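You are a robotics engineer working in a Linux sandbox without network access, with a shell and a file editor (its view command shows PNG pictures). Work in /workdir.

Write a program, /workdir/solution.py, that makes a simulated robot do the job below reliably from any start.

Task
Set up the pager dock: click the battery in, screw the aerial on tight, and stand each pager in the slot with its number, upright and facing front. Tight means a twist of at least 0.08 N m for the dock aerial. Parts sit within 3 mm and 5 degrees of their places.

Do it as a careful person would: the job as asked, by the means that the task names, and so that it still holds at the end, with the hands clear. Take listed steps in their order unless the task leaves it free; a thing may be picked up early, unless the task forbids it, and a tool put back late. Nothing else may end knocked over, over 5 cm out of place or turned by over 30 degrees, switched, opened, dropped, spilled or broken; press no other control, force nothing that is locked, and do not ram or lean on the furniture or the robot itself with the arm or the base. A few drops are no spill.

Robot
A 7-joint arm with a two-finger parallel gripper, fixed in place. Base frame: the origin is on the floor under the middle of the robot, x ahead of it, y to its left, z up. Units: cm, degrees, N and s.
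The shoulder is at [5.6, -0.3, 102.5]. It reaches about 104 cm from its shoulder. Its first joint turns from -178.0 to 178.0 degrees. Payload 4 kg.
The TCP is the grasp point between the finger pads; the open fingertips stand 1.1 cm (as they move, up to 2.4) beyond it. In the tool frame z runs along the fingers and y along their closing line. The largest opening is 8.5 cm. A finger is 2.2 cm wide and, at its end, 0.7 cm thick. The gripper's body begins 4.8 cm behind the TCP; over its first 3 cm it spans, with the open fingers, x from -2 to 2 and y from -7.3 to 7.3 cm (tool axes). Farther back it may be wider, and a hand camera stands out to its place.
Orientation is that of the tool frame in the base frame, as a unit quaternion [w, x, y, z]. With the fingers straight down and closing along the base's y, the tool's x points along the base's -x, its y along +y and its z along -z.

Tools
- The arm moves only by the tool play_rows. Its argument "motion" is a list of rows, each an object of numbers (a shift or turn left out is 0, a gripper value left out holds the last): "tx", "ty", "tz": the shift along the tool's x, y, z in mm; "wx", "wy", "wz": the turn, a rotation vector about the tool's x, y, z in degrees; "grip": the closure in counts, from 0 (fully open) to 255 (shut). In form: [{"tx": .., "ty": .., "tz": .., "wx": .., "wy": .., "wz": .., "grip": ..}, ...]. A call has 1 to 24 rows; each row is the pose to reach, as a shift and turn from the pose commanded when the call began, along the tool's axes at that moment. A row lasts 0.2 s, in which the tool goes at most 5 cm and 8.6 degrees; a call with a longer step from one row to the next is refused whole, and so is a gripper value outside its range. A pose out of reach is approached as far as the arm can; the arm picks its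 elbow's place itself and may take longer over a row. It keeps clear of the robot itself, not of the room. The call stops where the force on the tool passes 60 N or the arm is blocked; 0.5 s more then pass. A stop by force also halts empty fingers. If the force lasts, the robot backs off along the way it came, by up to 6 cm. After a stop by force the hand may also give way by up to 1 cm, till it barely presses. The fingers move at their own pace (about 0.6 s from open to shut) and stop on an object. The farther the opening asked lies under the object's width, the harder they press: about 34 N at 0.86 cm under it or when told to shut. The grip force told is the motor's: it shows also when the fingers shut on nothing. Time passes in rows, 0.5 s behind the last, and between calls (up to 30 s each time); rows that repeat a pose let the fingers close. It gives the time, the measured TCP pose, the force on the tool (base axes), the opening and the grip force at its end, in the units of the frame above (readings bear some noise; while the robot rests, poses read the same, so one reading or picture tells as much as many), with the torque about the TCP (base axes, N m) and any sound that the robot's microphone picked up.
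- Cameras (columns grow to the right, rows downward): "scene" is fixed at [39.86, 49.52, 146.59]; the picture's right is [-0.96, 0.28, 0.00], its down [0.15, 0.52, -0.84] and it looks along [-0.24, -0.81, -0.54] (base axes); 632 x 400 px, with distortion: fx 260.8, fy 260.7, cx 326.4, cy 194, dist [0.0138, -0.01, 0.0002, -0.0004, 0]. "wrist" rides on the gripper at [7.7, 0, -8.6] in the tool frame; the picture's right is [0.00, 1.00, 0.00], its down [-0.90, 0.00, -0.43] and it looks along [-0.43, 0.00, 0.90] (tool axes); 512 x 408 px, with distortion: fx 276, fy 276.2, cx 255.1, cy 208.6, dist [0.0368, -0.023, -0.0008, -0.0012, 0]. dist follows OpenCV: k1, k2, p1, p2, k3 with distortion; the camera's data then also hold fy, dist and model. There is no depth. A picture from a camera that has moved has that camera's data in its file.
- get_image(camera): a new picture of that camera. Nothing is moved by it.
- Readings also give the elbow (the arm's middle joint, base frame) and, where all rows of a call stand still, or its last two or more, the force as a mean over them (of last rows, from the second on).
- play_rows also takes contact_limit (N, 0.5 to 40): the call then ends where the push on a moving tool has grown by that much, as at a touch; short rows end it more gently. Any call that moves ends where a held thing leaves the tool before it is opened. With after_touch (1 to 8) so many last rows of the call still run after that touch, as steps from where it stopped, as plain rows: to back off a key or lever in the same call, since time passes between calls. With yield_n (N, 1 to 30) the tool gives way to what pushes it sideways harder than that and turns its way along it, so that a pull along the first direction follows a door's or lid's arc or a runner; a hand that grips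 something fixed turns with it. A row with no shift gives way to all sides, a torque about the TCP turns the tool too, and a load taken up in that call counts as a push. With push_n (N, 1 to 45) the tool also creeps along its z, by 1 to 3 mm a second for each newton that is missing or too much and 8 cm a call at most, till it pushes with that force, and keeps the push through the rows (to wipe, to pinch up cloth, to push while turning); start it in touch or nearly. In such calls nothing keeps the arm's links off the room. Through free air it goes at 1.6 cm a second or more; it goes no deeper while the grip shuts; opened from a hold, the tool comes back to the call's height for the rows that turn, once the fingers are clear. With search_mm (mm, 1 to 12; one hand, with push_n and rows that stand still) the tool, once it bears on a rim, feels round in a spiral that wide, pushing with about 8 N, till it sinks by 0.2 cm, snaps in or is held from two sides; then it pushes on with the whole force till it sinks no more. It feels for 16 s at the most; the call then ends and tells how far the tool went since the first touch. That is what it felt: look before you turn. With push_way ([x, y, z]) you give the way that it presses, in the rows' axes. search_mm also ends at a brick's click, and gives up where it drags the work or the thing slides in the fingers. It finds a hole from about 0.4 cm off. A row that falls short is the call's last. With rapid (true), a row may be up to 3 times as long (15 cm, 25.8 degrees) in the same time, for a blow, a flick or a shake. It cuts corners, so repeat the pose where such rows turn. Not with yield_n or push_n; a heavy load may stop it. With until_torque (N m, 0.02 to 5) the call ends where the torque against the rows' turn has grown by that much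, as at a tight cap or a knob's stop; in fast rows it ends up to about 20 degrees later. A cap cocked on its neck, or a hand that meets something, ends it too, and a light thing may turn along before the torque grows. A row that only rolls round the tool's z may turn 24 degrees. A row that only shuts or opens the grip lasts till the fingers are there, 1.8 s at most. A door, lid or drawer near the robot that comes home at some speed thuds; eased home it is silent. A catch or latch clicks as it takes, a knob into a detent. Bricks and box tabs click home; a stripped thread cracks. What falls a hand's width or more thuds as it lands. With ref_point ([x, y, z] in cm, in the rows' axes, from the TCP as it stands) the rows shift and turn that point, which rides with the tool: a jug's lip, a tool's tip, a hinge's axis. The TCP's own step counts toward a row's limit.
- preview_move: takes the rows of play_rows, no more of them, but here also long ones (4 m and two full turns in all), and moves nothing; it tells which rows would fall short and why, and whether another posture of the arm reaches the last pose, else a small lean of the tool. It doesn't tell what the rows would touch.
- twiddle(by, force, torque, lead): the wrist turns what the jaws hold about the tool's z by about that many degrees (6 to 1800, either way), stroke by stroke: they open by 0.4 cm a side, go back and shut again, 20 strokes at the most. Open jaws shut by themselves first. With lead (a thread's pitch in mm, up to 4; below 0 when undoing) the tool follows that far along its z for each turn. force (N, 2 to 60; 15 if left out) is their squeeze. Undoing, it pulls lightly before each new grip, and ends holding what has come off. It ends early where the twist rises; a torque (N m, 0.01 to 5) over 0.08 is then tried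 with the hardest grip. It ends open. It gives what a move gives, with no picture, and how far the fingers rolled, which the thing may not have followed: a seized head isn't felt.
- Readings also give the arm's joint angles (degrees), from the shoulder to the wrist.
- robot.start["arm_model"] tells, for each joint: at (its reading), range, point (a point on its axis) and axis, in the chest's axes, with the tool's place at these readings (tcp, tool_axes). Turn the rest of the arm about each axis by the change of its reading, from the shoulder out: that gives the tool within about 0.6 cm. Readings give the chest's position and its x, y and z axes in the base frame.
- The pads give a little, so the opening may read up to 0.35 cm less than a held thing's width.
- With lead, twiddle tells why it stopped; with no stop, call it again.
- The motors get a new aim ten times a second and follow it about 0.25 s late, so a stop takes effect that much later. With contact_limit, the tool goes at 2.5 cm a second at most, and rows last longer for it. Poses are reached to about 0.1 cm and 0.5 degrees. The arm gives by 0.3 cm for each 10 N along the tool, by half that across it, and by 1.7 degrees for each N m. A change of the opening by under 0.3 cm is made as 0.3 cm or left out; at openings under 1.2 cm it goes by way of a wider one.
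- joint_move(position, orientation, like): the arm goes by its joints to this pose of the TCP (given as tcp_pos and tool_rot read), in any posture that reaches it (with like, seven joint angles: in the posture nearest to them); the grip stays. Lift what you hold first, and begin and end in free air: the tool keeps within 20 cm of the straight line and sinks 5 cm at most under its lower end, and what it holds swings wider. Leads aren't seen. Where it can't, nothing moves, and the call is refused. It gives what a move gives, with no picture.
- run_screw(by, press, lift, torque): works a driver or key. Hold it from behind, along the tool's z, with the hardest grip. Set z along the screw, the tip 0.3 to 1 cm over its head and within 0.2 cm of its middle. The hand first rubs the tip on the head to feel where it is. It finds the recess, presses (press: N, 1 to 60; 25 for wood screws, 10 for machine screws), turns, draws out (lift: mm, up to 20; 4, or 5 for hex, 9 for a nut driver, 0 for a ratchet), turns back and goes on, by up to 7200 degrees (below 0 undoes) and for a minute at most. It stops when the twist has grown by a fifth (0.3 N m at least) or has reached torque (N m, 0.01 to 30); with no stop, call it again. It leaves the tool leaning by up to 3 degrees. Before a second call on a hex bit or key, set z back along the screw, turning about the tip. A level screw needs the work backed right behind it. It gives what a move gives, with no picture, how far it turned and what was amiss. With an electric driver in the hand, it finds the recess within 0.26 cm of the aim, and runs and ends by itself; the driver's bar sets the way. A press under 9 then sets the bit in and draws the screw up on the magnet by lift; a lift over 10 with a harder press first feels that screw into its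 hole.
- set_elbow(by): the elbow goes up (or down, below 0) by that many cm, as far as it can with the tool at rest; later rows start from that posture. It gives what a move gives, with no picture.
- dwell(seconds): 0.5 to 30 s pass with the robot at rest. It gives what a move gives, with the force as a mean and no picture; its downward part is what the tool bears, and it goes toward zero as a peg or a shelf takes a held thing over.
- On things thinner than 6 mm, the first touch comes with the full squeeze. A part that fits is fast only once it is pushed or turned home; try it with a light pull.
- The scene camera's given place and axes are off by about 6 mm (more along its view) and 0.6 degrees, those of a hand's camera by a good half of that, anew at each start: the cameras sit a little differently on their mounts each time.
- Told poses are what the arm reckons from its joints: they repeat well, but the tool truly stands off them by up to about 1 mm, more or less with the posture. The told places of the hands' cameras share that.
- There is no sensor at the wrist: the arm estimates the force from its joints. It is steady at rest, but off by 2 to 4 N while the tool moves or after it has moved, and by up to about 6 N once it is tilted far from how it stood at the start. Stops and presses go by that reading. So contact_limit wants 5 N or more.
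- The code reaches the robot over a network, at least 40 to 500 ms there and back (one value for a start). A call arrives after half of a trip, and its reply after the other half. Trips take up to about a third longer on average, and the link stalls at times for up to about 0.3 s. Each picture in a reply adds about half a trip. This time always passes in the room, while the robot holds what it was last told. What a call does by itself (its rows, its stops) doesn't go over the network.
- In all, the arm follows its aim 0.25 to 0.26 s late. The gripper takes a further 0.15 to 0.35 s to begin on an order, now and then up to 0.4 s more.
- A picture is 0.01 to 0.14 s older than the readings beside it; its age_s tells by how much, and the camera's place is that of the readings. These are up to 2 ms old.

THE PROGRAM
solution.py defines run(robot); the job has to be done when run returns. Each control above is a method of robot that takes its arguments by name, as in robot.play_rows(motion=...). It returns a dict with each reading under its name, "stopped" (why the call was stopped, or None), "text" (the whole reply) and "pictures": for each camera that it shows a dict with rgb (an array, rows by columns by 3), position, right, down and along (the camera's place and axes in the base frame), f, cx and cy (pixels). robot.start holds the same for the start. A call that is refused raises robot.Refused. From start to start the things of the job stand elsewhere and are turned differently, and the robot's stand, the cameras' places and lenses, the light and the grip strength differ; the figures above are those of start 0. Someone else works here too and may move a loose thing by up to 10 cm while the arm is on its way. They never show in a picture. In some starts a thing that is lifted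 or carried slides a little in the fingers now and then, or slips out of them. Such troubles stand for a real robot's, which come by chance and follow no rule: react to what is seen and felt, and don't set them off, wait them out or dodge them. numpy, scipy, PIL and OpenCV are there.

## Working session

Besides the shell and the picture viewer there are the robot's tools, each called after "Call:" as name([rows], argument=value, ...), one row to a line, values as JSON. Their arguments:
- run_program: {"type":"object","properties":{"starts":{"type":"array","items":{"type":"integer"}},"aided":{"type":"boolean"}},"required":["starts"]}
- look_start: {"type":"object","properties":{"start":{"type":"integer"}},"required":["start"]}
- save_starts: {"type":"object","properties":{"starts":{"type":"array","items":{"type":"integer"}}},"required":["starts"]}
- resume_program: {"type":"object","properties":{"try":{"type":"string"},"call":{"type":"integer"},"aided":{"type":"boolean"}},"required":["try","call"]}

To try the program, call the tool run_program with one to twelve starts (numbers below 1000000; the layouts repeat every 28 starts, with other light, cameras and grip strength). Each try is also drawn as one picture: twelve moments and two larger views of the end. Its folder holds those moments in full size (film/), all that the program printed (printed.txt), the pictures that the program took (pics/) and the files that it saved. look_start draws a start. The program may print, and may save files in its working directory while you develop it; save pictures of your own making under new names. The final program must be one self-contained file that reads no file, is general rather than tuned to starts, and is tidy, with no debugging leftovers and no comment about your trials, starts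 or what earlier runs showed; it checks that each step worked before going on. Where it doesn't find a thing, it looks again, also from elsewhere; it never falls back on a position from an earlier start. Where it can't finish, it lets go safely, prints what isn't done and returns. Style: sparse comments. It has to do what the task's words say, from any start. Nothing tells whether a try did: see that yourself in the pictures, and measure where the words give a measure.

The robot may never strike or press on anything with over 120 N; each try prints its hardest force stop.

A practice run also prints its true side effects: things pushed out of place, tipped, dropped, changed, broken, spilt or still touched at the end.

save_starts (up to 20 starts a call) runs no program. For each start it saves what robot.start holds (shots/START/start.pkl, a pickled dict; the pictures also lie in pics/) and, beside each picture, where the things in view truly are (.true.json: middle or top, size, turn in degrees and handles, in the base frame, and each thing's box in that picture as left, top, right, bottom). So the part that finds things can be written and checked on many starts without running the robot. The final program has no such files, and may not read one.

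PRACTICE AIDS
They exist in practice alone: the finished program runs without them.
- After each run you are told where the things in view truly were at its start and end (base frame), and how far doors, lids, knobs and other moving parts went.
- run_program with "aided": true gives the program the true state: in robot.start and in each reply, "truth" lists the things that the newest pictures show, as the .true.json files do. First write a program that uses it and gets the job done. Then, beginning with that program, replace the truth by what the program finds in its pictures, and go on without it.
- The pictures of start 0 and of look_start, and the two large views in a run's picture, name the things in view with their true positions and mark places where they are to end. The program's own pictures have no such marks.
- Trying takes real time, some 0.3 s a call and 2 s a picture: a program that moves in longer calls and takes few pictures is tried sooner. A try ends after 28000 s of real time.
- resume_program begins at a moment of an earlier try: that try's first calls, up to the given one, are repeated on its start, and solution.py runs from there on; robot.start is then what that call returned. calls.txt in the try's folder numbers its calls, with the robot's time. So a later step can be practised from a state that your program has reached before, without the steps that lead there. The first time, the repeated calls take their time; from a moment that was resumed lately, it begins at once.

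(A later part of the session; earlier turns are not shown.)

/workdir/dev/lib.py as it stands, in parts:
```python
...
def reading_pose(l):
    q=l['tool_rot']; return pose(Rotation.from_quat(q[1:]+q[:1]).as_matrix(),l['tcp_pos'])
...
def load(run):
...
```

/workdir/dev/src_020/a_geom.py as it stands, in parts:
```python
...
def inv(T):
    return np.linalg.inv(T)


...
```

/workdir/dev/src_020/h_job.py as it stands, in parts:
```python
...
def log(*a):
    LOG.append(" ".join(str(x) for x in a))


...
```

```bash
cd /workdir && cat dev/tail.py dev/hv.py dev/show.py dev/chk.py dev/state.py dev/ed.py; ls runs | tail -20; nproc
```

```text
# ---- dev recorder
import pickle as _p, sys as _s, time as _t, traceback as _tb
class _Rec:
    def __init__(s,r): s._r=r; s.start=r.start; s.Refused=r.Refused; s.log=[]
    def __getattr__(s,n):
        def f(**k):
            st=[x.name for x in _tb.extract_stack()[:-1]]; st=st[len(st)-st[::-1].index('run'):] if 'run' in st else st[-4:]
            try: r=getattr(s._r,n)(**k)
            except s.Refused as e: s.log.append((n,k,{'refused':str(e)},st,None)); raise
            c=dict(r); c['pictures']={a:{x:y for x,y in p.items() if x!='rgb'} for a,p in r.get('pictures',{}).items()}
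            j=_JOB[0] if _JOB else None
            state=j and n=='get_image' and dict(mount=j.arm.mount,lens=j.arm.lens,dock=j.world.dock,table=j.world.table,held=j.held and j.held.name,hold=j.hold,width=j.arm.width,parts={p.name:p.T for p in j.world.parts})
            s.log.append((n,k,c,st,state)); return r
        return f
def log(*a): LOG.append(f'{len(_JOB[0].arm.robot.log)} '+' '.join(str(x) for x in a))
np.set_printoptions(suppress=True,linewidth=200)
_JOB=[]; _init=Job.__init__
def _i(s,r): _init(s,r); _JOB.append(s)
Job.__init__=_i
_run=run
def run(robot):
    r=_Rec(robot); t=_t.process_time()
    try: _run(r)
    except Exception: print(_tb.format_exc()[-600:])
    finally:
        st=dict(robot.start); st['pictures']={a:{x:y for x,y in p.items() if x!='rgb'} for a,p in st['pictures'].items()}
        _p.dump((st,r.log),open('log.pkl','wb')); print('cpu',round(_t.process_time()-t)); open('log.txt','w').write('\n'.join(LOG)+'\n')
exec(open('/workdir/dev/holds.py').read().split("if __name__")[0])
V=views_by_call(sys.argv[1]); ims=[]
for k in map(int,sys.argv[2:]):
    v=V[k]; s=v.state; w=world_of(v); it=[]
    if s['held']:
        p=next(p for p in w.parts if p.name==s['held']); T=v.tool@inv(s['hold']); sh=shape_for(p.shape,v,T); it=[(sh.visible(v,T,w.dark(p))[1],(0,255,0))]
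        n=next((x for x in v.truth if p.name.split()[-1] in x or (p.number and x==f"number {list(NUM)[p.number-1]} pager")),None)
        print(k,np.round(T[:3,3],2),n and {a:b for a,b in v.truth[n].items() if a in('centre','yaw','tilt')})
    im=draw(v,it,1,.6); cv2.putText(im,str(k),(5,25),0,.8,(255,255,0),2); ims.append(im)
save(ims,cols=3)
exec(open('/workdir/dev/lib.py').read())
st,L=log_of(sys.argv[1]); a,b=(int(x) for x in sys.argv[2:4]) if len(sys.argv)>3 else (1,9999)
D=None
for e in L:
    if e[4] and e[4]['dock'] is not None: D=e[4]['dock']
for k,(n,arg,r,stack,s) in enumerate(L,1):
    if not a<=k<=b: continue
    if 'refused' in r: print(k,n,'REFUSED',r['refused'][:100]); continue
    tag='/'.join(stack[1:][-3:])
    if 'tcp_pos' in r:
        T=inv(D)@reading_pose(r); opt={x:y for x,y in arg.items() if x not in('motion','position','orientation','like')}
        extra=[l[:60] for l in r['text'].split('\n') if l.startswith(('heard','stopped','row'))]
        print(k,f"{r['t']:.0f}s",tag,n[:5],len(arg.get('motion',[])),*opt.values(),'p',*np.round(T[:3,3],2),'F',*np.round(np.array(r['wrist_force'])@D[:3,:3],1),'Mz',r['torque'][2],'w',r['width'],*(['q',*np.int32(r['joint angles'])] if len(sys.argv)>4 else []),*extra)
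    elif n=='preview_move':
        if r.get('would fall short'): print(k,'preview',r['text'][:150])
    else: print(k,tag,os.path.basename(next(iter(r['pictures'].values()))['file']))
import pickle,glob,sys,re,os,numpy as np
for d in sorted(x for a in sys.argv[1:] for x in glob.glob(f'/workdir/runs/{a}*')):
    if not os.path.exists(d+'/log.pkl'): print(d,'no log'); continue
    st,L=pickle.load(open(d+'/log.pkl','rb')); print('==',os.path.basename(d),len(L))
    for k,(n,a,r,stack,s) in enumerate(L,1):
        if 'refused' in r: print(' ',k,n,'REFUSED',r['refused'][:110]); continue
        for l in r['text'].split('\n'):
            if 'leant' in l or (l.startswith('stopped') and 'as much as was asked' not in l) or (l.startswith('heard') and 'snap' not in l): print(' ',k,'/'.join(stack[-4:]),l[:130])
    out=[]
    for l in open(d+'/log.txt'):
        w=l.split()
        if len(w)<2: continue
        if w[1] in('TROUBLE','heard','twists','stray','DROP','located') or w[1:3]==['hold','blind']: print(' ',l.strip()[:200])
        elif w[1]=='move': out.append((w[3] if w[2]=='pager' else w[2][0])+('' if 'True' in l else '~'))
        elif w[1]=='touch': out[-1]+='.'
    print(' ',*out)
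exec(open('/workdir/dev/holds.py').read().split("if __name__")[0])
def job_at(run,call):
    """A Job with the world as it was at that call (rebuilt from the log)."""
    st,L=log_of(run); V=views_by_call(run)
    class R:
        start=st; Refused=Exception
    j=Job(R); sw=[v for v in V.values() if 'sweep' in v.stack]; s0=next(v.state for v in V.values() if 'survey' not in v.stack)
    for v in sw: v.cam=v.told@s0['mount']
    def put(s):
        j.world.dock,j.world.table,j.arm.mount=s['dock'],s['table'],s['mount']
        for p in j.world.parts: p.T=s['parts'][p.name]
    put(s0); j.map_room(list(zip(sw[::2],sw[1::2])))
    s=V[max(k for k in V if k<=call)].state; put(s)
    j.arm.note(next(e[2] for e in L[:call][::-1] if 'tcp_pos' in e[2]))
    if s['held']: j.held=next(p for p in j.world.parts if p.name==s['held']); j.hold=s['hold']
    return j,V,L
def sub(f,a,b):
    f='/workdir/src/'+f; s=open(f).read(); assert s.count(a)==1,(f,a,s.count(a)); open(f,'w').write(s.replace(a,b))
015_start25
016_start25
017_start1
017_start25
018_start10
019_start3
019_start4
019_start6
020_start13
020_start16
020_start17
020_start18
020_start19
020_start20
020_start21
020_start22
020_start23
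020_start24
020_start5
020_start9
2
```

```bash
cd /workdir && cat src/e_find.py
```

```text
# ---------------------------------------------------------------- finding things in pictures

FLAT = (1.0, 1.0, 0, 0, 0, 5)
FREE = (1.0, 1.0, 1.0, 15, 15, 10)
FLIPS = [np.eye(4), turn(x=180), turn(y=180), turn(z=180)]


def shape_for(shape, view, T):
    return shape(view, T) if callable(shape) else shape


def refine(views, shape, T, slack=FLAT, reaches=(4, 3, 2, 2), others=(), axes=None, bloom=0.0):
    """Fits a thing's pose, moving it along the given axes (the room's, if none) about its origin."""
    A = pose(np.eye(3) if axes is None else axes[:3, :3], T[:3, 3])
    used = np.flatnonzero(slack)
    spread, rest = np.eye(6)[used], inv(A) @ T

    def moved(v):
        return A @ nudge(v @ spread) @ rest

    jobs = [(w, shape_for(shape, w, T), others, lambda v, w=w: (moved(v), w.cam))
            for w in views if w.inside(w.project(T[:3, 3]), -60)]
    v, share = fit(jobs, np.array(slack)[used], reaches, bloom) if jobs else (np.zeros(len(used)), 0.0)
    return moved(v), share


def label_corners(view):
    """The corners of every white label with a red bar above it."""
    grey, found = view.layers[..., GREY], []
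    bar = np.float32([[(x, 3.82) for x in np.linspace(-1.4, 1.4, 7)], [(x, 1.4) for x in (-1.3, 1.3, -1.2, 1.2, -1.1, 1.1, 1.3)]])
    for level in (0.6, 0.45, 0.8, 0.3, 1.0, 1.2, 0.2):
        for c in cv2.findContours((grey > level).astype(np.uint8), cv2.RETR_LIST, cv2.CHAIN_APPROX_SIMPLE)[0]:
            area = cv2.contourArea(c, oriented=True)
            if not 130 < -area < 40000:
                continue
            hull = cv2.convexHull(c, clockwise=True)
            quad = cv2.approxPolyDP(hull, 0.045 * cv2.arcLength(hull, True), True)[:, 0].astype(np.float32)
            if len(quad) != 4 or not 0.7 < -area / cv2.contourArea(quad) < 1.35:
                continue
            if any(np.linalg.norm(quad.mean(0) - q.mean(0)) < 4 for q in found):
                continue
            redness = []
            for k in range(4):
                H = cv2.getPerspectiveTransform(np.float32(LABEL[:, :2]), np.roll(quad, k, 0))
                c = view.sample(view.colour, cv2.perspectiveTransform(bar, H))
                red = np.median((c[..., 0] - c[..., 1]) / (c[..., 0] + 0.08), 1)
                redness.append(red[0] - red[1])
            if max(redness) > 0.13:
                found.append(np.roll(quad, np.argmax(redness), 0))
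    return found


def label_poses(view, quad):
    _, turns, shifts, _ = cv2.solvePnPGeneric(LABEL - 0.75 * UP, quad.astype(float), view.K, view.dist, flags=cv2.SOLVEPNP_IPPE)
    return [view.cam @ pose(cv2.Rodrigues(r)[0], t.ravel()) @ shift(z=-0.75) for r, t in zip(turns, shifts)]


def read_digit(view, T):
    """How well each of the digits 1 to 8 matches a pager's label."""
    ink = view.patch(T @ shift(z=0.75), np.linspace(-0.9, 0.9, 10), np.linspace(2.7, 0.1, 14))[..., GREY]
    return DIGIT_INK @ standardised(-ink)


def find_pagers(view, table=None):
    """The pose and digit match of each pager whose label shows."""
    found = []
    for quad in label_corners(view):
        T, share = None, 0.0
        if table is not None:
            X = view.on_level(quad, table + 1.5)
            if np.abs(np.linalg.norm(X - np.roll(X, 1, 0), axis=1) - 3.2).max() < 0.7:
                up = X[2] + X[3] - X[0] - X[1] + np.cross(UP, X[1] + X[2] - X[0] - X[3])
                T, share = refine([view], PAGER_FACE, shift(*X.mean(0)) @ turn(z=heading(up) - 90) @ shift(*-LABEL.mean(0)))
        if share < 0.75:
            for start in label_poses(view, quad):
                loose, agree = refine([view], PAGER_FACE, start, (3, 3, 3, 20, 20, 20), (4, 3, 3, 2, 2))
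                if agree > share + 0.15 * (T is not None and table is not None):
                    T, share = loose, agree
        if share > 0.55 and view.sees(apply(T, LABEL * [0.6, 1, 1])).all():
            digits = read_digit(view, T)
            if digits.max() > 0.65:
                found.append((T, digits))
    return found


def find_dock(view, table, least=0.45):
    """The dock's pose by its plan view, or None."""
    res, size = 0.5, 180
    plan = np.ones((46, 42, 2), np.float32) * np.float32([0.85, 0.9])
    x, y = np.meshgrid((np.arange(42) - 20.5) * res, (np.arange(46) - 22.5) * res)
    plan[(np.abs(x) < 9) & (np.abs(y) < 10)] = (1, 0)
    for cx, cy, a, b, shade in [(*c, 2.7, 1.3, 0.4) for c in SLOTS.values()] + [(*BAY, 3.2, 2.2, 0.5), (*BAY, 2.6, 1.6, 0.9)]:
        plan[(np.abs(x - cx) < a) & (np.abs(y - cy) < b), 0] = shade
    plan[np.hypot(x - STUD[0], y - STUD[1]) < 0.8] = (0.6, 1.5)
    centre = view.on_level(view.K[:2, 2] * [1, 0.8], table + 3)[0]
    axis = (np.arange(size) - (size - 1) / 2) * res
    layers = np.dstack([view.layers[..., GREY], 4 * view.layers[..., YELLOW]]).clip(-1, 1.3)
    guesses = []
    for yaw in range(0, 360, 5):
        T = shift(*centre) @ turn(z=yaw)
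        match = cv2.matchTemplate(view.patch(T, axis, axis, layers), plan, cv2.TM_CCOEFF_NORMED)
        _, score, _, (i, j) = cv2.minMaxLoc(match)
        guesses.append((score, T @ shift(axis[i] + 20.5 * res, axis[j] + 22.5 * res, -3)))
    score, T = max(guesses, key=lambda g: g[0])
    if score < least:
        return None
    T, share = max((refine([view], DOCK, T @ shift(y=dy), (2, 2, 2, 0, 0, 5), (7, 5, 4, 3, 2, 2)) for dy in (0, -1.2, 1.2)),
                   key=lambda f: f[1])
    return T if share > least and view.sees(apply(T, [(*STUD, 3), (*BAY, 3), (0, -4, 4)])).all() else None


def calibrate(views, dock, pagers, mount):
    """The hand camera's true mounting and the dock's pose, from the dock, the lying pagers and the open fingers."""
    def camera(w, v):
        return w.told @ mount @ nudge(v[:6])

    def dock_at(v):
        return dock @ shift(*v[6:9]) @ turn(z=v[9])

    def pager_at(k, v):
        x, y, yaw = v[10 + 3 * k:13 + 3 * k]
        return raised(pagers[k], v[8]) @ shift(x, y) @ turn(z=yaw)

    jobs = [(w, DOCK, (), lambda v, w=w: (dock_at(v), camera(w, v))) for w in views]
    jobs += [(w.unblocked(), FINGERS, (), lambda v, w=w: (w.tool, camera(w, v))) for w in views]
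    jobs += [(w, PAGER_FACE, (), lambda v, w=w, k=k: (pager_at(k, v), camera(w, v)))
             for w in views for k, T in enumerate(pagers) if w.sees(apply(T, LABEL)).all()]
    v, share = fit(jobs, [0.4] * 6 + [1, 1, 1, 2] + [1, 1, 2] * len(pagers), (4, 3, 2, 2) if pagers else (7, 5, 4, 3, 2, 2), 1.0)
    return mount @ nudge(v[:6]), dock_at(v), share


def blobs(mask, least):
    n, labels, stats, _ = cv2.connectedComponentsWithStats(mask.astype(np.uint8))
    return [np.argwhere(labels == k)[:, ::-1].astype(float) for k in range(1, n) if stats[k, cv2.CC_STAT_AREA] >= least]


def covered(view, boxes, grow=2):
    """The pixels that these boxes cover."""
    mask = np.zeros(view.rgb.shape[:2], np.uint8)
    for B, h in boxes:
        uv = view.project(apply(B, np.array(list(itertools.product((-1, 1), repeat=3))) * h))
        if (uv > -999).all():
            cv2.fillConvexPoly(mask, cv2.convexHull(np.round(uv).astype(np.int32)), 1)
    return cv2.dilate(mask, np.ones((2 * grow + 1,) * 2, np.uint8)) > 0


def seen_size(view, pixels, z):
    """The middle of a blob at height z, and its area across the line of sight."""
    X = view.on_level(pixels.mean(0), z)[0]
    depth = (X - view.eye) @ view.cam[:3, 2]
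    return X, len(pixels) * (depth / view.K[0, 0]) ** 2 * depth / np.linalg.norm(X - view.eye)


def distinct(guesses, gap):
    kept = []
    for T in guesses:
        if not any(within(T, K, gap, 30) for K in kept):
            kept.append(T)
    return kept


def lettering(views, T):
    """Above 0 where the battery's large lettering lies on its +z face the right way round, below 0 if turned about."""
    contrast = []
    for w in views:
        if unit(w.eye - T[:3, 3]) @ T[:3, 2] > 0.4 and w.sees(apply(T, rectangle((-2, 2), (-1, 1), 1.1))).all():
            c = w.patch(T @ shift(z=1.1), np.linspace(-2, 2, 25), np.array([0.5, 0.3, -0.3, -0.5]), w.colour)
            pale = (c[..., 0] / (c[..., 2] + 0.02)).mean(1)
            contrast.append(pale[:2].mean() - pale[2:].mean())
    return np.median(contrast) if contrast else 0.0


def by_lettering(views, T):
    return max((T @ F for F in FLIPS), key=lambda T: lettering(views, T))


def find_battery(views, world):
    """The battery's pose as it lies on the table, or None."""
    table, others, spots = world.table, world.dark(), []
    for w in views:
        c = w.colour
        mask = (c[..., 2] - c[..., 0] > 0.3 * c[..., 2] + 0.03) & ~covered(w, w.blockers)
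        for pixels in blobs(cv2.morphologyEx(mask.astype(np.uint8), cv2.MORPH_CLOSE, np.ones((7, 7))), 120):
            X, area = seen_size(w, pixels, table + 1.3)
            if 9 < area < 34 and world.may_lie(X, w):
                spots.append((w, shift(X[0], X[1], table)))
    best = (None, 0.6)
    for spot in distinct([T for _, T in spots], 1.5):
        first = next(w for w, T in spots if T is spot)
        for rest in (shift(z=1.1), shift(z=1.75) @ turn(x=90), shift(z=2.75) @ turn(y=90)):
            T, share = max((refine([first], BATTERY, spot @ turn(z=a) @ rest, (1, 1, 0, 0, 0, 20), (8, 6, 4, 2), others)
                            for a in range(0, 180, 30)), key=lambda f: f[1])
            if share > 0.5:
                best = max(best, refine(views, BATTERY, T, others=others), key=lambda f: f[1])
            if share > 0.8:
                break
    if best[0] is None:
        return None
    return by_lettering(views, best[0])


def find_aerial(views, world):
    """The aerial's pose as it stands or lies on the table, or None."""
    table, others, guesses = world.table, world.dark(), []
    for w in views:
        grey = w.layers[..., GREY]
        mask = (grey < 0.55 * cv2.morphologyEx(grey, cv2.MORPH_CLOSE, np.ones((61, 61)))) & ~covered(w, w.blockers + others, 3)
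        for pixels in blobs(mask, 80):
            X, area = seen_size(w, pixels, table + 1.5)
            if not (2.5 < area < 16 and world.may_lie(X, w)):
                continue
            inner = np.zeros(mask.shape, np.uint8)
            inner[pixels[:, 1].astype(int), pixels[:, 0].astype(int)] = 1
            _, depth, _, thickest = cv2.minMaxLoc(cv2.distanceTransform(inner, cv2.DIST_L2, 5))
            base = w.on_level(np.array(thickest, float), table + 1.05)[0]
            if not 0.6 < depth * ((base - w.eye) @ w.cam[:3, 2]) / w.K[0, 0] < 1.6:
                continue
            tip = w.on_level(pixels[np.linalg.norm(pixels - thickest, axis=1).argmax()], table + 0.5)[0]
            spot = shift(base[0], base[1], table)
            guesses.append((w, spot))
            if 4.5 < np.linalg.norm(tip - base) < 7.5:
                guesses.append((w, spot @ turn(z=heading(tip - base) - 90) @ shift(y=-1.1) @ AERIAL_LYING))
    rough = [refine([w], aerial_shape, T, (1, 1, 0, 0, 0, 8 * (T[2, 2] < 0.5)), (5, 3, 2), others) for w, T in guesses]
    best = (None, 0.6)
    for T in distinct([T for T, share in sorted(rough, key=lambda f: -f[1]) if share > 0.55], 1)[:6]:
        best = max(best, refine(views, aerial_shape, T, (1, 1, 0, 0, 0, 5 * (T[2, 2] < 0.5)), others=others), key=lambda f: f[1])
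    return best[0]


def evidence(view, dock, things):
    """For each paint, a picture that is 1 where it shows on something unknown, -1 where it is missing, else 0."""
    (r, g, b), grey = np.moveaxis(view.colour, -1, 0), view.layers[..., GREY]
    plate, walls = covered(view, placed(dock, DOCK_BOXES[:1])), covered(view, placed(dock, DOCK.solids), 1)
    taken, tint = covered(view, view.blockers + things), cv2.blur((r - b) / (r + b + 0.1), (3, 3))
    red, blue = [cv2.morphologyEx(np.uint8(m), cv2.MORPH_CLOSE, np.ones((n, n))) > 0
                 for m, n in ((r - g > 0.25 * r + 0.03, 5), (b - r > 0.3 * b + 0.03, 9))]
    odd = (grey < 0.38) | red | (~plate & (tint < np.percentile(tint[grey > np.median(grey)], 70) - 0.055))
    table = np.zeros(grey.shape, np.uint8)
    bare = cv2.findNonZero(cv2.morphologyEx(np.uint8(~odd & ~taken | plate), cv2.MORPH_OPEN, np.ones((9, 9))))
    if bare is not None:
        cv2.fillConvexPoly(table, cv2.convexHull(bare), 1)
    maps = np.dstack([np.where(walls, 0, 2.0 * odd - 1) * table, np.where(red, 1, walls - 1), np.where(blue, 1, walls - 1)])
    return cv2.GaussianBlur(np.float32(maps * ~taken[..., None]), (0, 0), 1.5)


def likeness(sights, coat, poses):
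    """How much of a coat at each pose agrees with the evidence, less what doesn't; about 1.5 at best."""
    X, N = apply(poses, coat[:, :3]), coat[:, 3:6] @ poses[:, :3, :3].transpose(0, 2, 1)
    total = 0
    for view, maps in sights:
        uv = view.project(X)
        facing = np.maximum(0, coat[:, 6] * (N * unit(view.eye - poses[:, None, :3, 3])).sum(-1)) * coat[:, 6]
        total = total + (view.sample(maps, uv)[:, np.arange(len(coat)), coat[:, 7].astype(int)] * facing * view.inside(uv)).sum(1)
    return total / len(sights) / (np.linalg.norm(coat[coat[:, 6] > 0, 3:6], axis=1).sum() / 6)


def stirred(poses, steps, pivot):
    """Poses shifted and turned along the room's axes, about a point of their own."""
    T, D = poses @ shift(*pivot), nudge(steps)
    D[..., :3, :3], D[..., :3, 3] = D[..., :3, :3] @ T[..., :3, :3], D[..., :3, 3] + T[..., :3, 3]
    return D @ shift(*-pivot)


def climb(merit, spots, rests, pivot, rng):
    """The best poses that a random search finds, beginning with the pivot on each spot."""
    n = len(spots)
    poses = stirred(np.array(rests)[rng.integers(len(rests), size=n)], np.eye(6)[5] * rng.uniform(0, 360, (n, 1)), pivot)
    tilts = rng.normal(size=(n, 3)) * rng.choice([0, 30], (n, 1))
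    poses = stirred(poses, np.c_[spots - apply(poses, [pivot])[:, 0], tilts], pivot)
    merits, flips = merit(poses), np.array([shift(*pivot) @ F @ shift(*-pivot) for F in FLIPS])
    for count, size in zip(np.geomspace(40, 6, 20).astype(int), np.geomspace(1, 0.12, 20)):
        poses = poses[np.argsort(-merits)[:count], None]
        steps = rng.normal(size=(count, 28, 6)) * (rng.random((count, 28, 6)) < 0.5) * size * [1, 1, 1, 15, 15, 15]
        trials = np.concatenate([poses @ flips, stirred(poses, steps, pivot)], 1)
        merits = merit(trials.reshape(-1, 4, 4)).reshape(count, -1)
        poses, merits = trials[np.arange(count), merits.argmax(1)], merits.max(1)
    return poses[np.argsort(-merits)]


def find_stray(views, part, world, near):
    """The pose of a part that lies anyhow and on anything, within 20 cm of a spot; or None."""
    rng, step, pivot = np.random.default_rng(0), 0.6, part.points.mean(0)
    sights = [(w, evidence(w, world.dock, world.things(part))) for w in views]
    corner = np.r_[near[:2] - 21, world.table - 2]
    cells = corner + step * np.moveaxis(np.indices((70, 70, 28)), 0, -1)
    free = np.minimum(world.distance(cells, part), cells[..., 2] - world.table)
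    votes = np.array([w.sample(maps[..., int(part.coat[0, 7])], uv) * w.inside(uv)
                      for w, maps in sights for uv in [w.project(cells.reshape(70, -1, 3))]]).reshape(len(views), -1)
    possible = (votes.min(0) > -0.3) & (votes.sum(0) > 1) & ((free > 0.3) & (world.footing(cells) > -2)).ravel()
    chance = possible * np.exp(-free.ravel() / 2)
    if not chance.any():
        return None
    probes, dark = skin(part.boxes, 2.3), world.dark(part)

    def merit(poses):
        at = np.moveaxis((apply(poses, probes) - corner) / step, -1, 0)
        gap = ndimage.map_coordinates(free, at, order=1, mode="nearest").min(1)
        return likeness(sights, part.coat, poses) - 0.4 * np.maximum(np.abs(gap) - 0.15, 0) - 0.02 * (poses[:, 2, 3] - world.table)

    fits = []
    spots = cells.reshape(-1, 3)[rng.choice(chance.size, 3000, p=chance / chance.sum())]
    for T in distinct(climb(merit, spots, part.rests, pivot, rng), 0.5)[:3]:
        T, share = refine(views, part.shape, T, FREE, (6, 4, 3, 2, 2), dark)
        T = part.orient(views, T)
        rest = max(part.rests, key=lambda R: R[2, :3] @ T[2, :3])
        swing = Rotation.align_vectors([UP], [T[:3, :3] @ rest[2, :3]])[0].as_rotvec(degrees=True)
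        level = stirred(T, np.r_[0, 0, 0, swing], pivot)
        level, agree = refine(views, part.shape, raised(level, world.table + rest[2, 3] - level[2, 3]), others=dark)
        fits += [(S, merit(S[None])[0], share, bonus) for S, share, bonus in ((T, share, 0), (level, agree, 0.15))]
    T, like, share, _ = max(fits, key=lambda f: sum(f[1:]))
    log("stray", part.name, np.round([f[1:3] for f in fits], 2).tolist())
    return T if like > 0.25 and like + share > 1.1 else None


def standing_points(a, b, table, known):
    """Points above the table that two views, a sideways step apart, agree on."""
    K, size = a.K, a.rgb.shape[1::-1]
    right = unit(b.eye - a.eye)
    down = unit(np.cross(a.cam[:3, 2], right))
    R = np.c_[right, down, np.cross(right, down)]
    flat, free = [], []
    for w in (a, b):
        maps = cv2.initUndistortRectifyMap(K, w.dist, R.T @ w.cam[:3, :3], K, size, cv2.CV_32FC1)
        flat.append(np.pad(cv2.remap(np.uint8(np.clip(w.colour * 170, 0, 255)), *maps, cv2.INTER_LINEAR), ((0, 0), (128, 0), (0, 0))))
        free.append(cv2.remap(np.uint8(~covered(w, w.blockers + known, 5)), *maps, cv2.INTER_NEAREST) > 0)
    matcher = cv2.StereoSGBM_create(0, 128, 7, P1=600, P2=4000, disp12MaxDiff=1, uniquenessRatio=15, speckleWindowSize=120, speckleRange=1)
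    shifts = matcher.compute(*flat)[:, 128:] / 16
    left, right = [f[:, 128:].astype(np.float32).mean(2) for f in flat]
    v, u = np.mgrid[:size[1], :size[0]].astype(np.float32)
    there = np.float32(u - shifts)
    other = cv2.remap(right, there, v, cv2.INTER_LINEAR)

    def spread(p, q):
        return cv2.blur(p * q, (9, 9)) - cv2.blur(p, (9, 9)) * cv2.blur(q, (9, 9))

    agree = spread(left, other) / np.sqrt(np.maximum(spread(left, left) * spread(other, other), 1))
    good = ((shifts > 5) & (agree > 0.9) & (np.abs(cv2.Sobel(left, cv2.CV_32F, 1, 0)) > 25) & free[0] & (there > 6)
            & (u < size[0] - 6) & (cv2.remap(np.uint8(free[1]), there, v, cv2.INTER_NEAREST) > 0))
    depth = K[0, 0] * np.linalg.norm(b.eye - a.eye) / shifts[good]
    X = a.eye + (np.c_[u[good], v[good], np.ones(len(depth))] @ inv(K).T * depth[:, None]) @ R.T
    return X[(X[:, 2] > table + 2) & (depth < 70)]


def bare_top(views, X, sample):
    """Which of a grid of points on the table's level are in view, and which of them look like the sample's points."""
    seen, bare = np.zeros((2, *sample.shape), bool)
    for view in views:
        visible = view.sees(X.reshape(-1, 3)).reshape(sample.shape)
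        if (visible & sample).sum() > 50:
            c = np.log(view.sample(cv2.blur(view.colour, (3, 3)), view.project(X)) + 0.02)
            c -= np.median(c[visible & sample], 0)
            seen |= visible
            bare |= visible & (c.std(-1) < 0.05) & (np.abs(c.mean(-1) + 0.1) < 0.5)
    return seen, bare
```

```bash
cd /workdir && python dev/show.py 020_start9 34 80; grep -n "" runs/020_start9/log.txt | head -40; cat dev/lib.py dev/holds.py
```

```text
34 72s pick/reach_for/grip play_ 1 p -0.02 -3.17 18.36 F -0.1 -2.1 1.6 Mz -0.13 w 6.98
35 73s by_joints/follow/glide play_ 1 p -0.02 -3.17 18.36 F -0.1 -2.1 1.6 Mz -0.13 w 6.98
36 81s <genexpr>/by_joints/swing_to joint 0 p 15.66 11.26 10.22 F -0.9 -2.5 1.1 Mz -0.18 w 6.98
37 pick/sight/look 048_wrist.png
38 86s come_down/lower/glide play_ 20 8 p 15.65 11.23 5.39 F -0.7 -2.2 1.4 Mz -0.09 w 6.98
39 pick/sight/look 051_wrist.png
40 88s come_down/lower/glide play_ 9 8 p 15.7 11.22 3.21 F -0.9 -1.7 1.0 Mz -0.15 w 6.98
41 90s fetch/pick/grip play_ 1 p 15.69 11.22 3.24 F -0.9 -1.4 3.2 Mz -0.17 w 5.5
42 92s pick/rise/glide play_ 4 p 15.63 11.18 6.74 F -1.4 -2.0 0.2 Mz -0.19 w 5.5
43 pick/check_hold/look 056_wrist.png
45 96s by_rows/follow/glide play_ 13 p -3.15 7.06 9.07 F -1.6 -2.3 -2.1 Mz -0.1 w 5.5
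46 carry/check_hold/look 059_wrist.png
47 98s line_up/settle/glide play_ 4 p -3.12 6.87 7.35 F -1.3 -2.1 0.9 Mz -0.09 w 5.5
48 102s insert/lower/glide play_ 15 7 p -3.13 6.8 5.61 F -1.6 -5.1 3.3 Mz -0.17 w 5.5
49 104s insert/click_home/press play_ 10 25 [-0.5207735826745802, 0.003910876824809305, 0.853685879367079] p -3.15 6.77 5.56 F 0.3 -14.1 24.2 Mz -0.07 w 5.5
50 107s insert/click_home/press play_ 10 45 [-0.5207735826745802, 0.003910876824809305, 0.853685879367079] p -3.16 6.83 5.35 F 2.7 -22.8 46.6 Mz -0.8 w 5.5
51 109s insert/click_home/press play_ 6 3 [-0.5207735826745802, 0.003910876824809305, 0.853685879367079] p -3.17 6.86 5.36 F -2.3 -3.5 3.9 Mz -0.04 w 5.5
52 110s insert/rise/glide play_ 2 p -3.11 7.03 7.12 F -1.6 -3.0 2.2 Mz -0.19 w 5.5
53 insert/check_hold/look 069_wrist.png
54 111s line_up/settle/glide play_ 1 p -3.12 7.04 6.33 F -1.0 -2.4 0.1 Mz -0.13 w 5.5
55 112s line_up/settle/glide play_ 1 p -3.14 7.03 6.66 F -1.2 -2.3 -0.5 Mz -0.13 w 5.5
56 insert/check_hold/look 072_wrist.png
57 116s insert/lower/glide play_ 12 7 p -3.19 6.93 5.52 F -1.9 -5.4 2.9 Mz -0.21 w 5.5
58 118s insert/click_home/press play_ 10 25 [-0.5222482314267148, 0.0031423950347140377, 0.8527877286436021] p -3.18 6.92 5.35 F -1.2 -14.2 24.5 Mz -0.47 w 5.5
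59 121s insert/click_home/press play_ 10 45 [-0.5222482314267148, 0.0031423950347140377, 0.8527877286436021] p -3.18 6.9 5.35 F -1.3 -20.8 40.9 Mz 0.15 w 5.5
60 123s insert/click_home/press play_ 6 3 [-0.5222482314267148, 0.0031423950347140377, 0.8527877286436021] p -3.18 6.96 5.35 F -2.2 -5.9 3.7 Mz -0.26 w 5.5
61 124s insert/rise/glide play_ 2 p -3.02 7.13 6.73 F -0.8 -3.5 -0.7 Mz -0.11 w 5.5
62 insert/check_hold/look 079_wrist.png
63 126s line_up/settle/glide play_ 1 p -3.14 7.12 6.48 F -0.9 -3.7 0.4 Mz -0.1 w 5.5
64 126s line_up/settle/glide play_ 1 p -3.14 7.14 6.72 F -1.3 -3.2 0.3 Mz -0.18 w 5.5
65 129s insert/lower/glide play_ 12 7 p -3.09 7.05 5.88 F -1.1 -4.1 -0.1 Mz -0.23 w 5.5 stopped in row 8: the force on the tool changed by as much a
66 132s insert/click_home/press play_ 10 25 [-0.5222482314267148, 0.003142395034714038, 0.8527877286436021] p -3.1 7.02 5.36 F 0.6 -17.0 24.5 Mz -0.51 w 5.5
67 134s insert/click_home/press play_ 10 45 [-0.5222482314267148, 0.003142395034714038, 0.8527877286436021] p -3.11 7.01 5.35 F 1.0 -24.5 45.0 Mz -0.57 w 5.5
68 136s insert/click_home/press play_ 6 3 [-0.5222482314267148, 0.003142395034714038, 0.8527877286436021] p -3.1 7.07 5.36 F 0.4 -6.0 3.4 Mz -0.28 w 5.5
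69 138s insert/let_go/grip play_ 1 p -3.1 7.06 5.35 F -0.4 -3.3 -0.6 Mz -0.12 w 6.98
70 140s let_go/rise/glide play_ 7 p -3.07 7.16 12.09 F -0.1 -2.8 -1.1 Mz -0.19 w 6.98
71 142s by_joints/follow/glide play_ 3 p -3.05 7.16 16.03 F -0.5 -3.0 -0.1 Mz -0.14 w 6.98
72 145s <genexpr>/by_joints/swing_to joint 0 p -1.36 -7.44 16.07 F -0.9 -3.8 0.4 Mz -0.07 w 6.98
73 146s by_joints/follow/glide play_ 1 p -1.43 -7.43 14.64 F -1.3 -3.7 0.3 Mz -0.16 w 6.98
74 inspect/look_at/look 094_wrist.png
75 149s pick/reach_for/grip play_ 1 p -1.43 -7.45 14.63 F -1.3 -3.7 0.2 Mz -0.17 w 3.71
76 150s by_joints/follow/glide play_ 1 p -1.43 -7.45 14.63 F -1.3 -3.7 0.2 Mz -0.17 w 3.71
77 155s <genexpr>/by_joints/swing_to joint 0 p -22.43 -4.82 13.96 F -0.1 -1.5 0.7 Mz -0.18 w 3.71
78 156s by_joints/follow/glide play_ 2 p -22.31 -4.82 9.89 F -1.3 -3.2 0.4 Mz -0.17 w 3.71
79 pick/sight/look 100_wrist.png
80 161s come_down/lower/glide play_ 20 8 p -22.31 -4.86 5.13 F -1.5 -0.4 0.7 Mz -0.05 w 3.71
1:33 move battery True [[0.0, 0.4, -0.9], [0.0, -0.3, 2.1]]
2:37 sight [ 0.   -0.06 -1.42] 0.68
3:39 sight [-0.    0.06  1.11] 0.87
4:43 hold [ 0.02  0.   -0.13  0.75 -0.05 -0.01] 1.0 1.4
5:46 hold [-0.   -0.17 -0.23 -9.19 -0.07 -0.26] 0.99 5.4
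6:48 touch (0, 0) 0.0
7:53 hold [-0.   -0.11  0.16 -0.1   0.04  0.03] 1.0 3.3
8:56 hold [ 0.   -0.    0.02 -0.01  0.04  0.  ] 0.99 0.1
9:57 touch (0, 0) 0.07
10:62 hold [-0.   -0.05  0.1  -0.36  0.02 -0.09] 0.99 1.7
11:65 touch (0, 0.13) 0.43
12:68 in -0.09
13:74 dock [-0.    0.17 -0.33] 0.72
14:74 seat battery [ 0.04 -0.03  0.25 -0.03 -0.07 -0.  ] 0.99
15:74 move aerial True [[0.2, -0.1, -1.0], [-0.3, 0.2, 2.9]]
16:79 sight [-0.08  0.    0.  ] 0.85
17:81 sight [-0.1   0.03  0.  ] 0.56
18:89 touch (0, 0) 0.06
19:89 in 0.06
20:94 dock [-0.01  0.06 -0.11] 0.75
21:94 seat aerial [ 0.01  0.02  0.01 -1.07  0.22 -0.  ] 0.99
22:213 twists [-0.08 -0.13 -0.07 -0.08 -0.16 -0.13 -0.19 -0.08 -0.18 -0.   -0.07 -0.13 -0.1  -0.05 -0.1  -0.11 -0.05  0.05  0.  ]
23:216 dock [ 0.04 -0.07 -0.62] 0.79
24:216 seat aerial [ 0.09 -0.02 -0.43 -0.88  0.27 -0.  ] 1.0
25:216 move pager 4 True [[0.0, -0.4, -0.9], [0.0, 1.9, 1.9]]
26:220 sight [-0.05 -0.07 -0.16] 1.0
27:222 sight [ 0.01 -0.    0.01] 1.0
28:226 hold [ 0.02  0.01  0.01 -0.5  -0.09  0.1 ] 1.0 0.8
29:229 hold [ 0.01  0.02  0.01 -0.55 -0.15 -0.02] 0.99 0.8
30:232 touch (0, 0) -0.05
31:232 in -0.05
32:237 dock [ 0.01 -0.04 -0.37] 0.75
33:237 seat pager 4 [ 0.01  0.04 -0.03 -0.52  0.13  0.  ] 1.0
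34:237 move pager 8 True [[0.0, -0.4, -0.9], [0.0, 1.9, 1.9]]
35:240 sight [ 0.05 -0.01  0.05] 1.0
36:242 sight [-0.01  0.   -0.03] 1.0
37:246 hold [ 0.01 -0.04  0.09  0.94  0.01 -0.4 ] 1.0 1.2
38:249 hold [ 0.01 -0.04  0.08  1.35 -0.03 -0.44] 1.0 1.3
39:252 touch (0, 0) 0.05
40:252 in 0.05
import pickle,glob,sys,time
from PIL import Image
for f in sorted(glob.glob('/workdir/src/[a-z]_*.py')): exec(compile(open(f).read(),f,'exec'))
def reading_pose(l):
    q=l['tool_rot']; return pose(Rotation.from_quat(q[1:]+q[:1]).as_matrix(),l['tcp_pos'])
NOM=pose(Rotation.from_matrix([[0,-.9033,-.429],[1,0,0],[0,-.429,.9033]]).as_matrix(),(7.7,0,-8.7))
def load(run):
    d=pickle.load(open(f'/workdir/runs/{run}/shots.pkl','rb'))
    st,S=d if isinstance(d,tuple) else (None,d[7:17])
    V=[];tr={}
    for tag,cam,r,l in S:
        if cam!='wrist': continue
        T=View(r['pictures'][cam]).told@inv(NOM); w=l['width']
        v=View(r['pictures'][cam],blockers=placed(T,[(B,h+.25) for B,h in finger_boxes(w)+knuckle_boxes(w)+HAND_BODY[:1]])); v.tool=T; v.tag=tag; v.width=w; V.append(v)
        for t in r.get('truth',[]): tr[t['name']]=t
    return st,V,tr
def draw(view,items,sc=2,gam=.7):
    im=cv2.resize((255*(view.rgb/255.)**gam).astype(np.uint8),None,fx=sc,fy=sc,interpolation=cv2.INTER_CUBIC)
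    for uv,col in items:
        for p in uv: cv2.circle(im,tuple(np.round(((p+.5)*sc-.5)*4).astype(int)),3,col,-1,cv2.LINE_AA,2)
    return im
def save(ims,name='/tmp/a.png',cols=2):
    h=max(i.shape[0] for i in ims);w=max(i.shape[1] for i in ims)
    M=np.zeros((h*((len(ims)+cols-1)//cols),w*cols,3),np.uint8)
    for k,i in enumerate(ims): M[(k//cols)*h:(k//cols)*h+i.shape[0],(k%cols)*w:(k%cols)*w+i.shape[1]]=i
    Image.fromarray(M).save(name)
RUNS=['005_start8','006_start1','006_start2','006_start7','006_start14','006_start15']
NUM=dict(one=1,two=2,three=3,four=4,five=5,six=6,seven=7,eight=8)
def calibrated():
    cal=pickle.load(open('/workdir/dev/cal2.pkl','rb'))
    for k,run in enumerate(RUNS):
        st,V,tr=load(run)
        for w in V: w.cam=w.told@nudge(cal[k][4:])
        yield run,st,V,tr,90.9+cal[k][2]
import os,json
def log_of(run):
    d=glob.glob(f'/workdir/runs/{run}*')[0] if not os.path.isdir(f'/workdir/runs/{run}') else f'/workdir/runs/{run}'
    st,L=pickle.load(open(d+'/log.pkl','rb'))
    for c,p in st['pictures'].items(): p['rgb']=np.array(Image.open(f'{d}/pics/000_{c}.png').convert('RGB'))
    fs=sorted((f for f in glob.glob(d+'/pics/*.png') if '/000_' not in f),key=lambda f:int(os.path.basename(f).split('_')[0])); k=0
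    for n,a,r,stack,state in L:
        for c,p in r.get('pictures',{}).items():
            p['file']=fs[k]; p['rgb']=np.array(Image.open(fs[k]).convert('RGB')); k+=1
    return st,L
def views_of(run,final=True):
    st,L=log_of(run); V=[]
    S=[e for e in L if e[0]=='get_image' and 'wrist' in e[2].get('pictures',{})]
    for n,a,r,stack,s in S:
        p=r['pictures']['wrist']; v=View(p,(S[-1][4] if final else s)['mount']); v.tool=v.told@inv(s['lens']); w=s['width']
        v.blockers=placed(v.tool,[(B,h+.25) for B,h in finger_boxes(w)+knuckle_boxes(w)+HAND_BODY[:1]])
        v.state,v.stack,v.file,v.truth=s,stack,p['file'],{t['name']:t for t in r.get('truth',[])}; V.append(v)
    return V
class Replay:
    class Refused(Exception): pass
    class End(BaseException): pass
    def __init__(s,run): s.start,s.L=log_of(run); s.k=0
    def __getattr__(s,n):
        def f(**k):
            if s.k>=len(s.L) or s.L[s.k][0]!=n: raise s.End(f'call {s.k+1}: {n}')
            r=s.L[s.k][2]; s.k+=1
            if 'refused' in r: raise s.Refused(r['refused'])
            return r
        return f
def clutter_map(w,sc=6):
    ax=np.arange(-45,45,1/sc); ay=np.arange(35,-30,-1/sc)
    X=apply(w.dock,np.stack([*np.meshgrid(ax,ay),np.zeros((len(ay),len(ax)))],-1))-w.corner
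    H=(w.clutter==0).sum(2)[np.round(X[...,0]).astype(int).clip(0,139),np.round(X[...,1]).astype(int).clip(0,139)]
    im=cv2.applyColorMap(np.uint8(np.clip(H*9,0,255)),cv2.COLORMAP_TURBO)[...,::-1].copy()
    f=lambda X:np.int32((apply(inv(w.dock),X)[:,:2]*[1,-1]+[45,35])*sc)
    for B,h in w.boxes(): cv2.polylines(im,[cv2.convexHull(f(skin([(B,h)],50)))],True,(255,255,255))
    return im
def survey_world(run):
    V=views_of(run); sv=[v for v in V if 'survey' in v.stack]; s=[v for v in V if 'survey' not in v.stack]; s=(s[0] if s else V[-1]).state
    sw=[v for v in sv if 'sweep' in v.stack]
    w=World(0); w.dock,w.table=s['dock'],s['table']
    for p in w.parts: p.T=s['parts'][p.name]
    return w,sv,list(zip(sw[::2],sw[1::2]))
exec(open('/workdir/dev/lib.py').read())
np.set_printoptions(suppress=True,linewidth=200,precision=2)
def world_of(v):
    w=World(0); s=v.state; w.dock,w.table=s['dock'],s['table']
    for p in w.parts: p.T=s['parts'][p.name]
    return w
def views_by_call(run):
    st,L=log_of(run); V=views_of(run,False); ks=[k for k,e in enumerate(L,1) if e[0]=='get_image']
    for v in V: v.blockers=placed(v.tool,[(B,h+.2) for B,h in finger_boxes(v.state['width'])+knuckle_boxes(v.state['width'])+HAND_BODY[:1]])
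    return dict(zip(ks,V))
if __name__=='__main__':
    V=views_by_call(sys.argv[1]); ims=[]
    for k in map(int,sys.argv[2:]):
        v=V[k]; s=v.state; w=world_of(v); p=next(p for p in w.parts if p.name==s['held']); T=v.tool@inv(s['hold'])
        sh=shape_for(p.shape,v,T); i,uv,nn=sh.visible(v,T,w.dark(p))
        im=draw(v,[(v.project(apply(T,sh.edges[:,:3])),(255,0,0)),(uv,(0,255,0))],2,.5)[816-480:,512-170:512+170].copy()
        cv2.putText(im,str(k),(5,25),0,.8,(255,255,0),2); ims.append(im)
    save(ims,cols=4)
```

```bash
cd /workdir && python dev/hv.py 020_start9 43 46 53
```

```text
43 [  3.25 -71.77  95.41] {'centre': [3.2, -71.8, 95.5], 'yaw': -156.0, 'tilt': 0}
46 [ 21.96 -67.99  97.85] {'centre': [21.9, -68.0, 97.9], 'yaw': 180.0, 'tilt': 0}
53 [ 21.9  -67.98  95.16] {'centre': [21.9, -67.9, 95.7], 'yaw': 180.0, 'tilt': 6}
```

View /tmp/a.png

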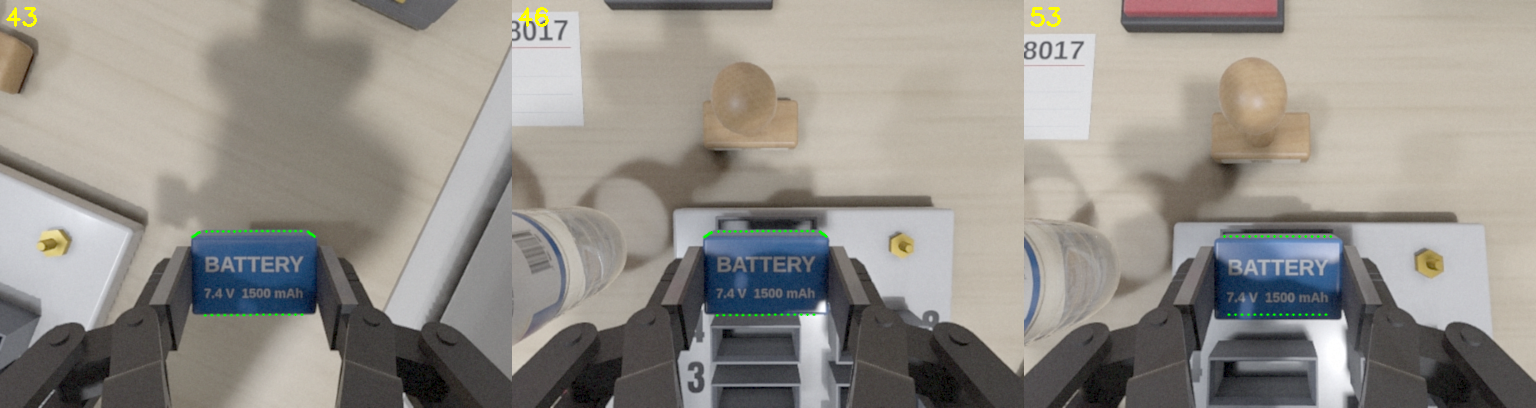

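```bash
cd /workdir && cat > dev/bat.py <<'E'
exec(open('/workdir/dev/lib.py').read())
np.set_printoptions(suppress=True,linewidth=200,precision=2)
for d in sorted(x for a in sys.argv[1:] for x in glob.glob(f'/workdir/runs/{a}*')):
    if not os.path.exists(d+'/log.pkl'): continue
    st,L=pickle.load(open(d+'/log.pkl','rb')); D=None; out=[]; fin=None
    for k,(n,a,r,stack,s) in enumerate(L,1):
        if s and s['dock'] is not None: D=s['dock']
        for t in r.get('truth',[]) or []:
            if 'batter' in t['name'] and 'bay' not in t['name']: fin=t
        if 'click_home' in stack or 'thumb' in stack:
            if 'tcp_pos' not in r: continue
            T=inv(D)@reading_pose(r)
            if 'click_home' not in L[k-2][3] and 'tcp_pos' in L[k-2][2]:
                P=inv(D)@reading_pose(L[k-2][2]); out.append(f"\n   {k} lean {np.degrees(np.arccos(-T[2,2])):.0f} w{r['width']} z0 {P[2,3]:.2f}")
            out.append(f"| {a.get('push_n')}N z{T[2,3]:.2f} F{np.round(np.array(r['wrist_force'])@D[:3,:3]).astype(int)}"+(' SNAP' if 'snap' in r['text'] else ''))
    print(os.path.basename(d), fin and (fin['centre'][2],fin['tilt']),[l.strip() for l in open(d+'/log.txt') if ' touch ' in l][:1],*out)
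E
python dev/bat.py 016 017 018 019 020
```

```text
016_start25 (94.2, 0) ['64 touch (0, 0) 0.48'] 
   65 lean 0 w3.46 z0 6.07 | 25N z5.40 F[ -1 -12  23] SNAP
017_start1 (94.2, 0) ['44 touch (0, 0) 0.67'] 
   45 lean 12 w3.48 z0 6.21 | 25N z5.58 F[ 0 -5 24] SNAP | 3N z5.59 F[ 0 -1  4]
017_start25 (94.2, 0) ['78 touch (0, 0) 0.6'] 
   79 lean 0 w3.46 z0 6.04 | 25N z5.41 F[ 1 -9 25] SNAP | 3N z5.41 F[ 1 -2  2]
018_start10 (92.0, 180) ['372 touch (0, 0) 1.63']
019_start3 (94.3, 3) ['47 touch (0, 0) 0.48'] 
   48 lean 10 w5.47 z0 5.91 | 25N z5.32 F[  1 -13  24] SNAP | 3N z5.35 F[ 1 -4  3]
019_start4 (94.2, 1) ['110 touch (0, 0) 0.79'] 
   111 lean 23 w5.52 z0 6.21 | 25N z5.36 F[  2 -10  24] SNAP | 3N z5.38 F[ 0 -2  3]
019_start6 (94.2, 0) ['45 touch (0, 0) 0.47'] 
   46 lean 13 w5.49 z0 5.78 | 25N z5.26 F[  1 -10  24] SNAP | 3N z5.29 F[ 1 -1  3]
020_start13 (94.2, 0) ['63 touch (0, 0) 0.43'] 
   64 lean 22 w3.52 z0 6.14 | 25N z5.66 F[ 4 -8 26] SNAP | 3N z5.66 F[ 1 -3  2]
020_start16 (94.2, 1) ['47 touch (0, 0) 0.6'] 
   48 lean 26 w3.47 z0 6.41 | 25N z5.59 F[ 2 -6 24] SNAP | 3N z5.58 F[ 1 -1  2]
020_start17 (94.2, 2) ['47 touch (0, 0) 0.73'] 
   48 lean 30 w5.52 z0 6.12 | 25N z5.28 F[-1 -8 23] SNAP | 3N z5.28 F[-2  2  4]
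020_start18 (94.2, 0) ['50 touch (0, 0) 0.54'] 
   51 lean 13 w5.47 z0 5.87 | 25N z5.31 F[ 1 -5 24] SNAP | 3N z5.32 F[1 2 2]
020_start19 (94.3, 3) ['47 touch (0, 0) 0.27'] 
   48 lean 10 w5.52 z0 5.92 | 25N z5.36 F[  2 -12  24] SNAP | 3N z5.39 F[ 1 -4  3]
020_start20 (94.2, 0) ['75 touch (0, 0) 0.51'] 
   76 lean 22 w3.48 z0 6.15 | 25N z5.60 F[ 2 -4 25] SNAP | 3N z5.61 F[0 0 3]
020_start21 (94.3, 4) ['47 touch (0, 0) 0.09'] 
   48 lean 32 w5.48 z0 5.68 | 25N z5.34 F[  0 -12  24] SNAP | 3N z5.35 F[-2 -4  3]
020_start22 (94.2, 1) ['61 touch (0, 0) 0.28'] 
   62 lean 33 w5.47 z0 5.83 | 25N z5.71 F[ 4 -7 24] | 45N z5.30 F[ 1 -3  2] | 3N z5.31 F[ 2 -3  2] 
   99 lean 20 w5.53 z0 6.40 | 25N z5.72 F[ 3 -7 24] SNAP | 3N z5.73 F[1 1 4]
020_start23 (94.3, 4) ['47 touch (0, 0) 0.0'] 
   48 lean 32 w5.47 z0 5.58 | 25N z5.32 F[  2 -10  23] SNAP | 3N z5.32 F[ 0 -1  3]
020_start24 (94.2, 1) ['47 touch (0, 0) 0.54'] 
   48 lean 13 w5.47 z0 6.13 | 25N z5.53 F[ 1 -7 24] SNAP | 3N z5.55 F[1 0 2]
020_start5 (94.2, 0) ['45 touch (0, 0) 0.25'] 
   46 lean 33 w5.48 z0 5.85 | 25N z5.73 F[  0 -10  23] | 45N z5.30 F[ 1 -3  3] | 3N z5.29 F[ 0 -1  3] 
   81 lean 20 w5.48 z0 6.46 | 25N z5.81 F[ 0 -9 23] SNAP | 3N z5.78 F[-3  0  3]
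020_start9 (94.4, 5) ['48 touch (0, 0) 0.0'] 
   49 lean 33 w5.5 z0 5.61 | 25N z5.56 F[  0 -14  24] | 45N z5.35 F[  2 -23  47] | 3N z5.36 F[-2 -3  4] 
   58 lean 32 w5.5 z0 5.52 | 25N z5.35 F[ -1 -14  24] | 45N z5.35 F[ -2 -21  41] | 3N z5.35 F[-2 -6  4] 
   66 lean 32 w5.5 z0 5.88 | 25N z5.36 F[  0 -17  24] | 45N z5.35 F[  1 -25  45] | 3N z5.36 F[ 0 -6  3]
```

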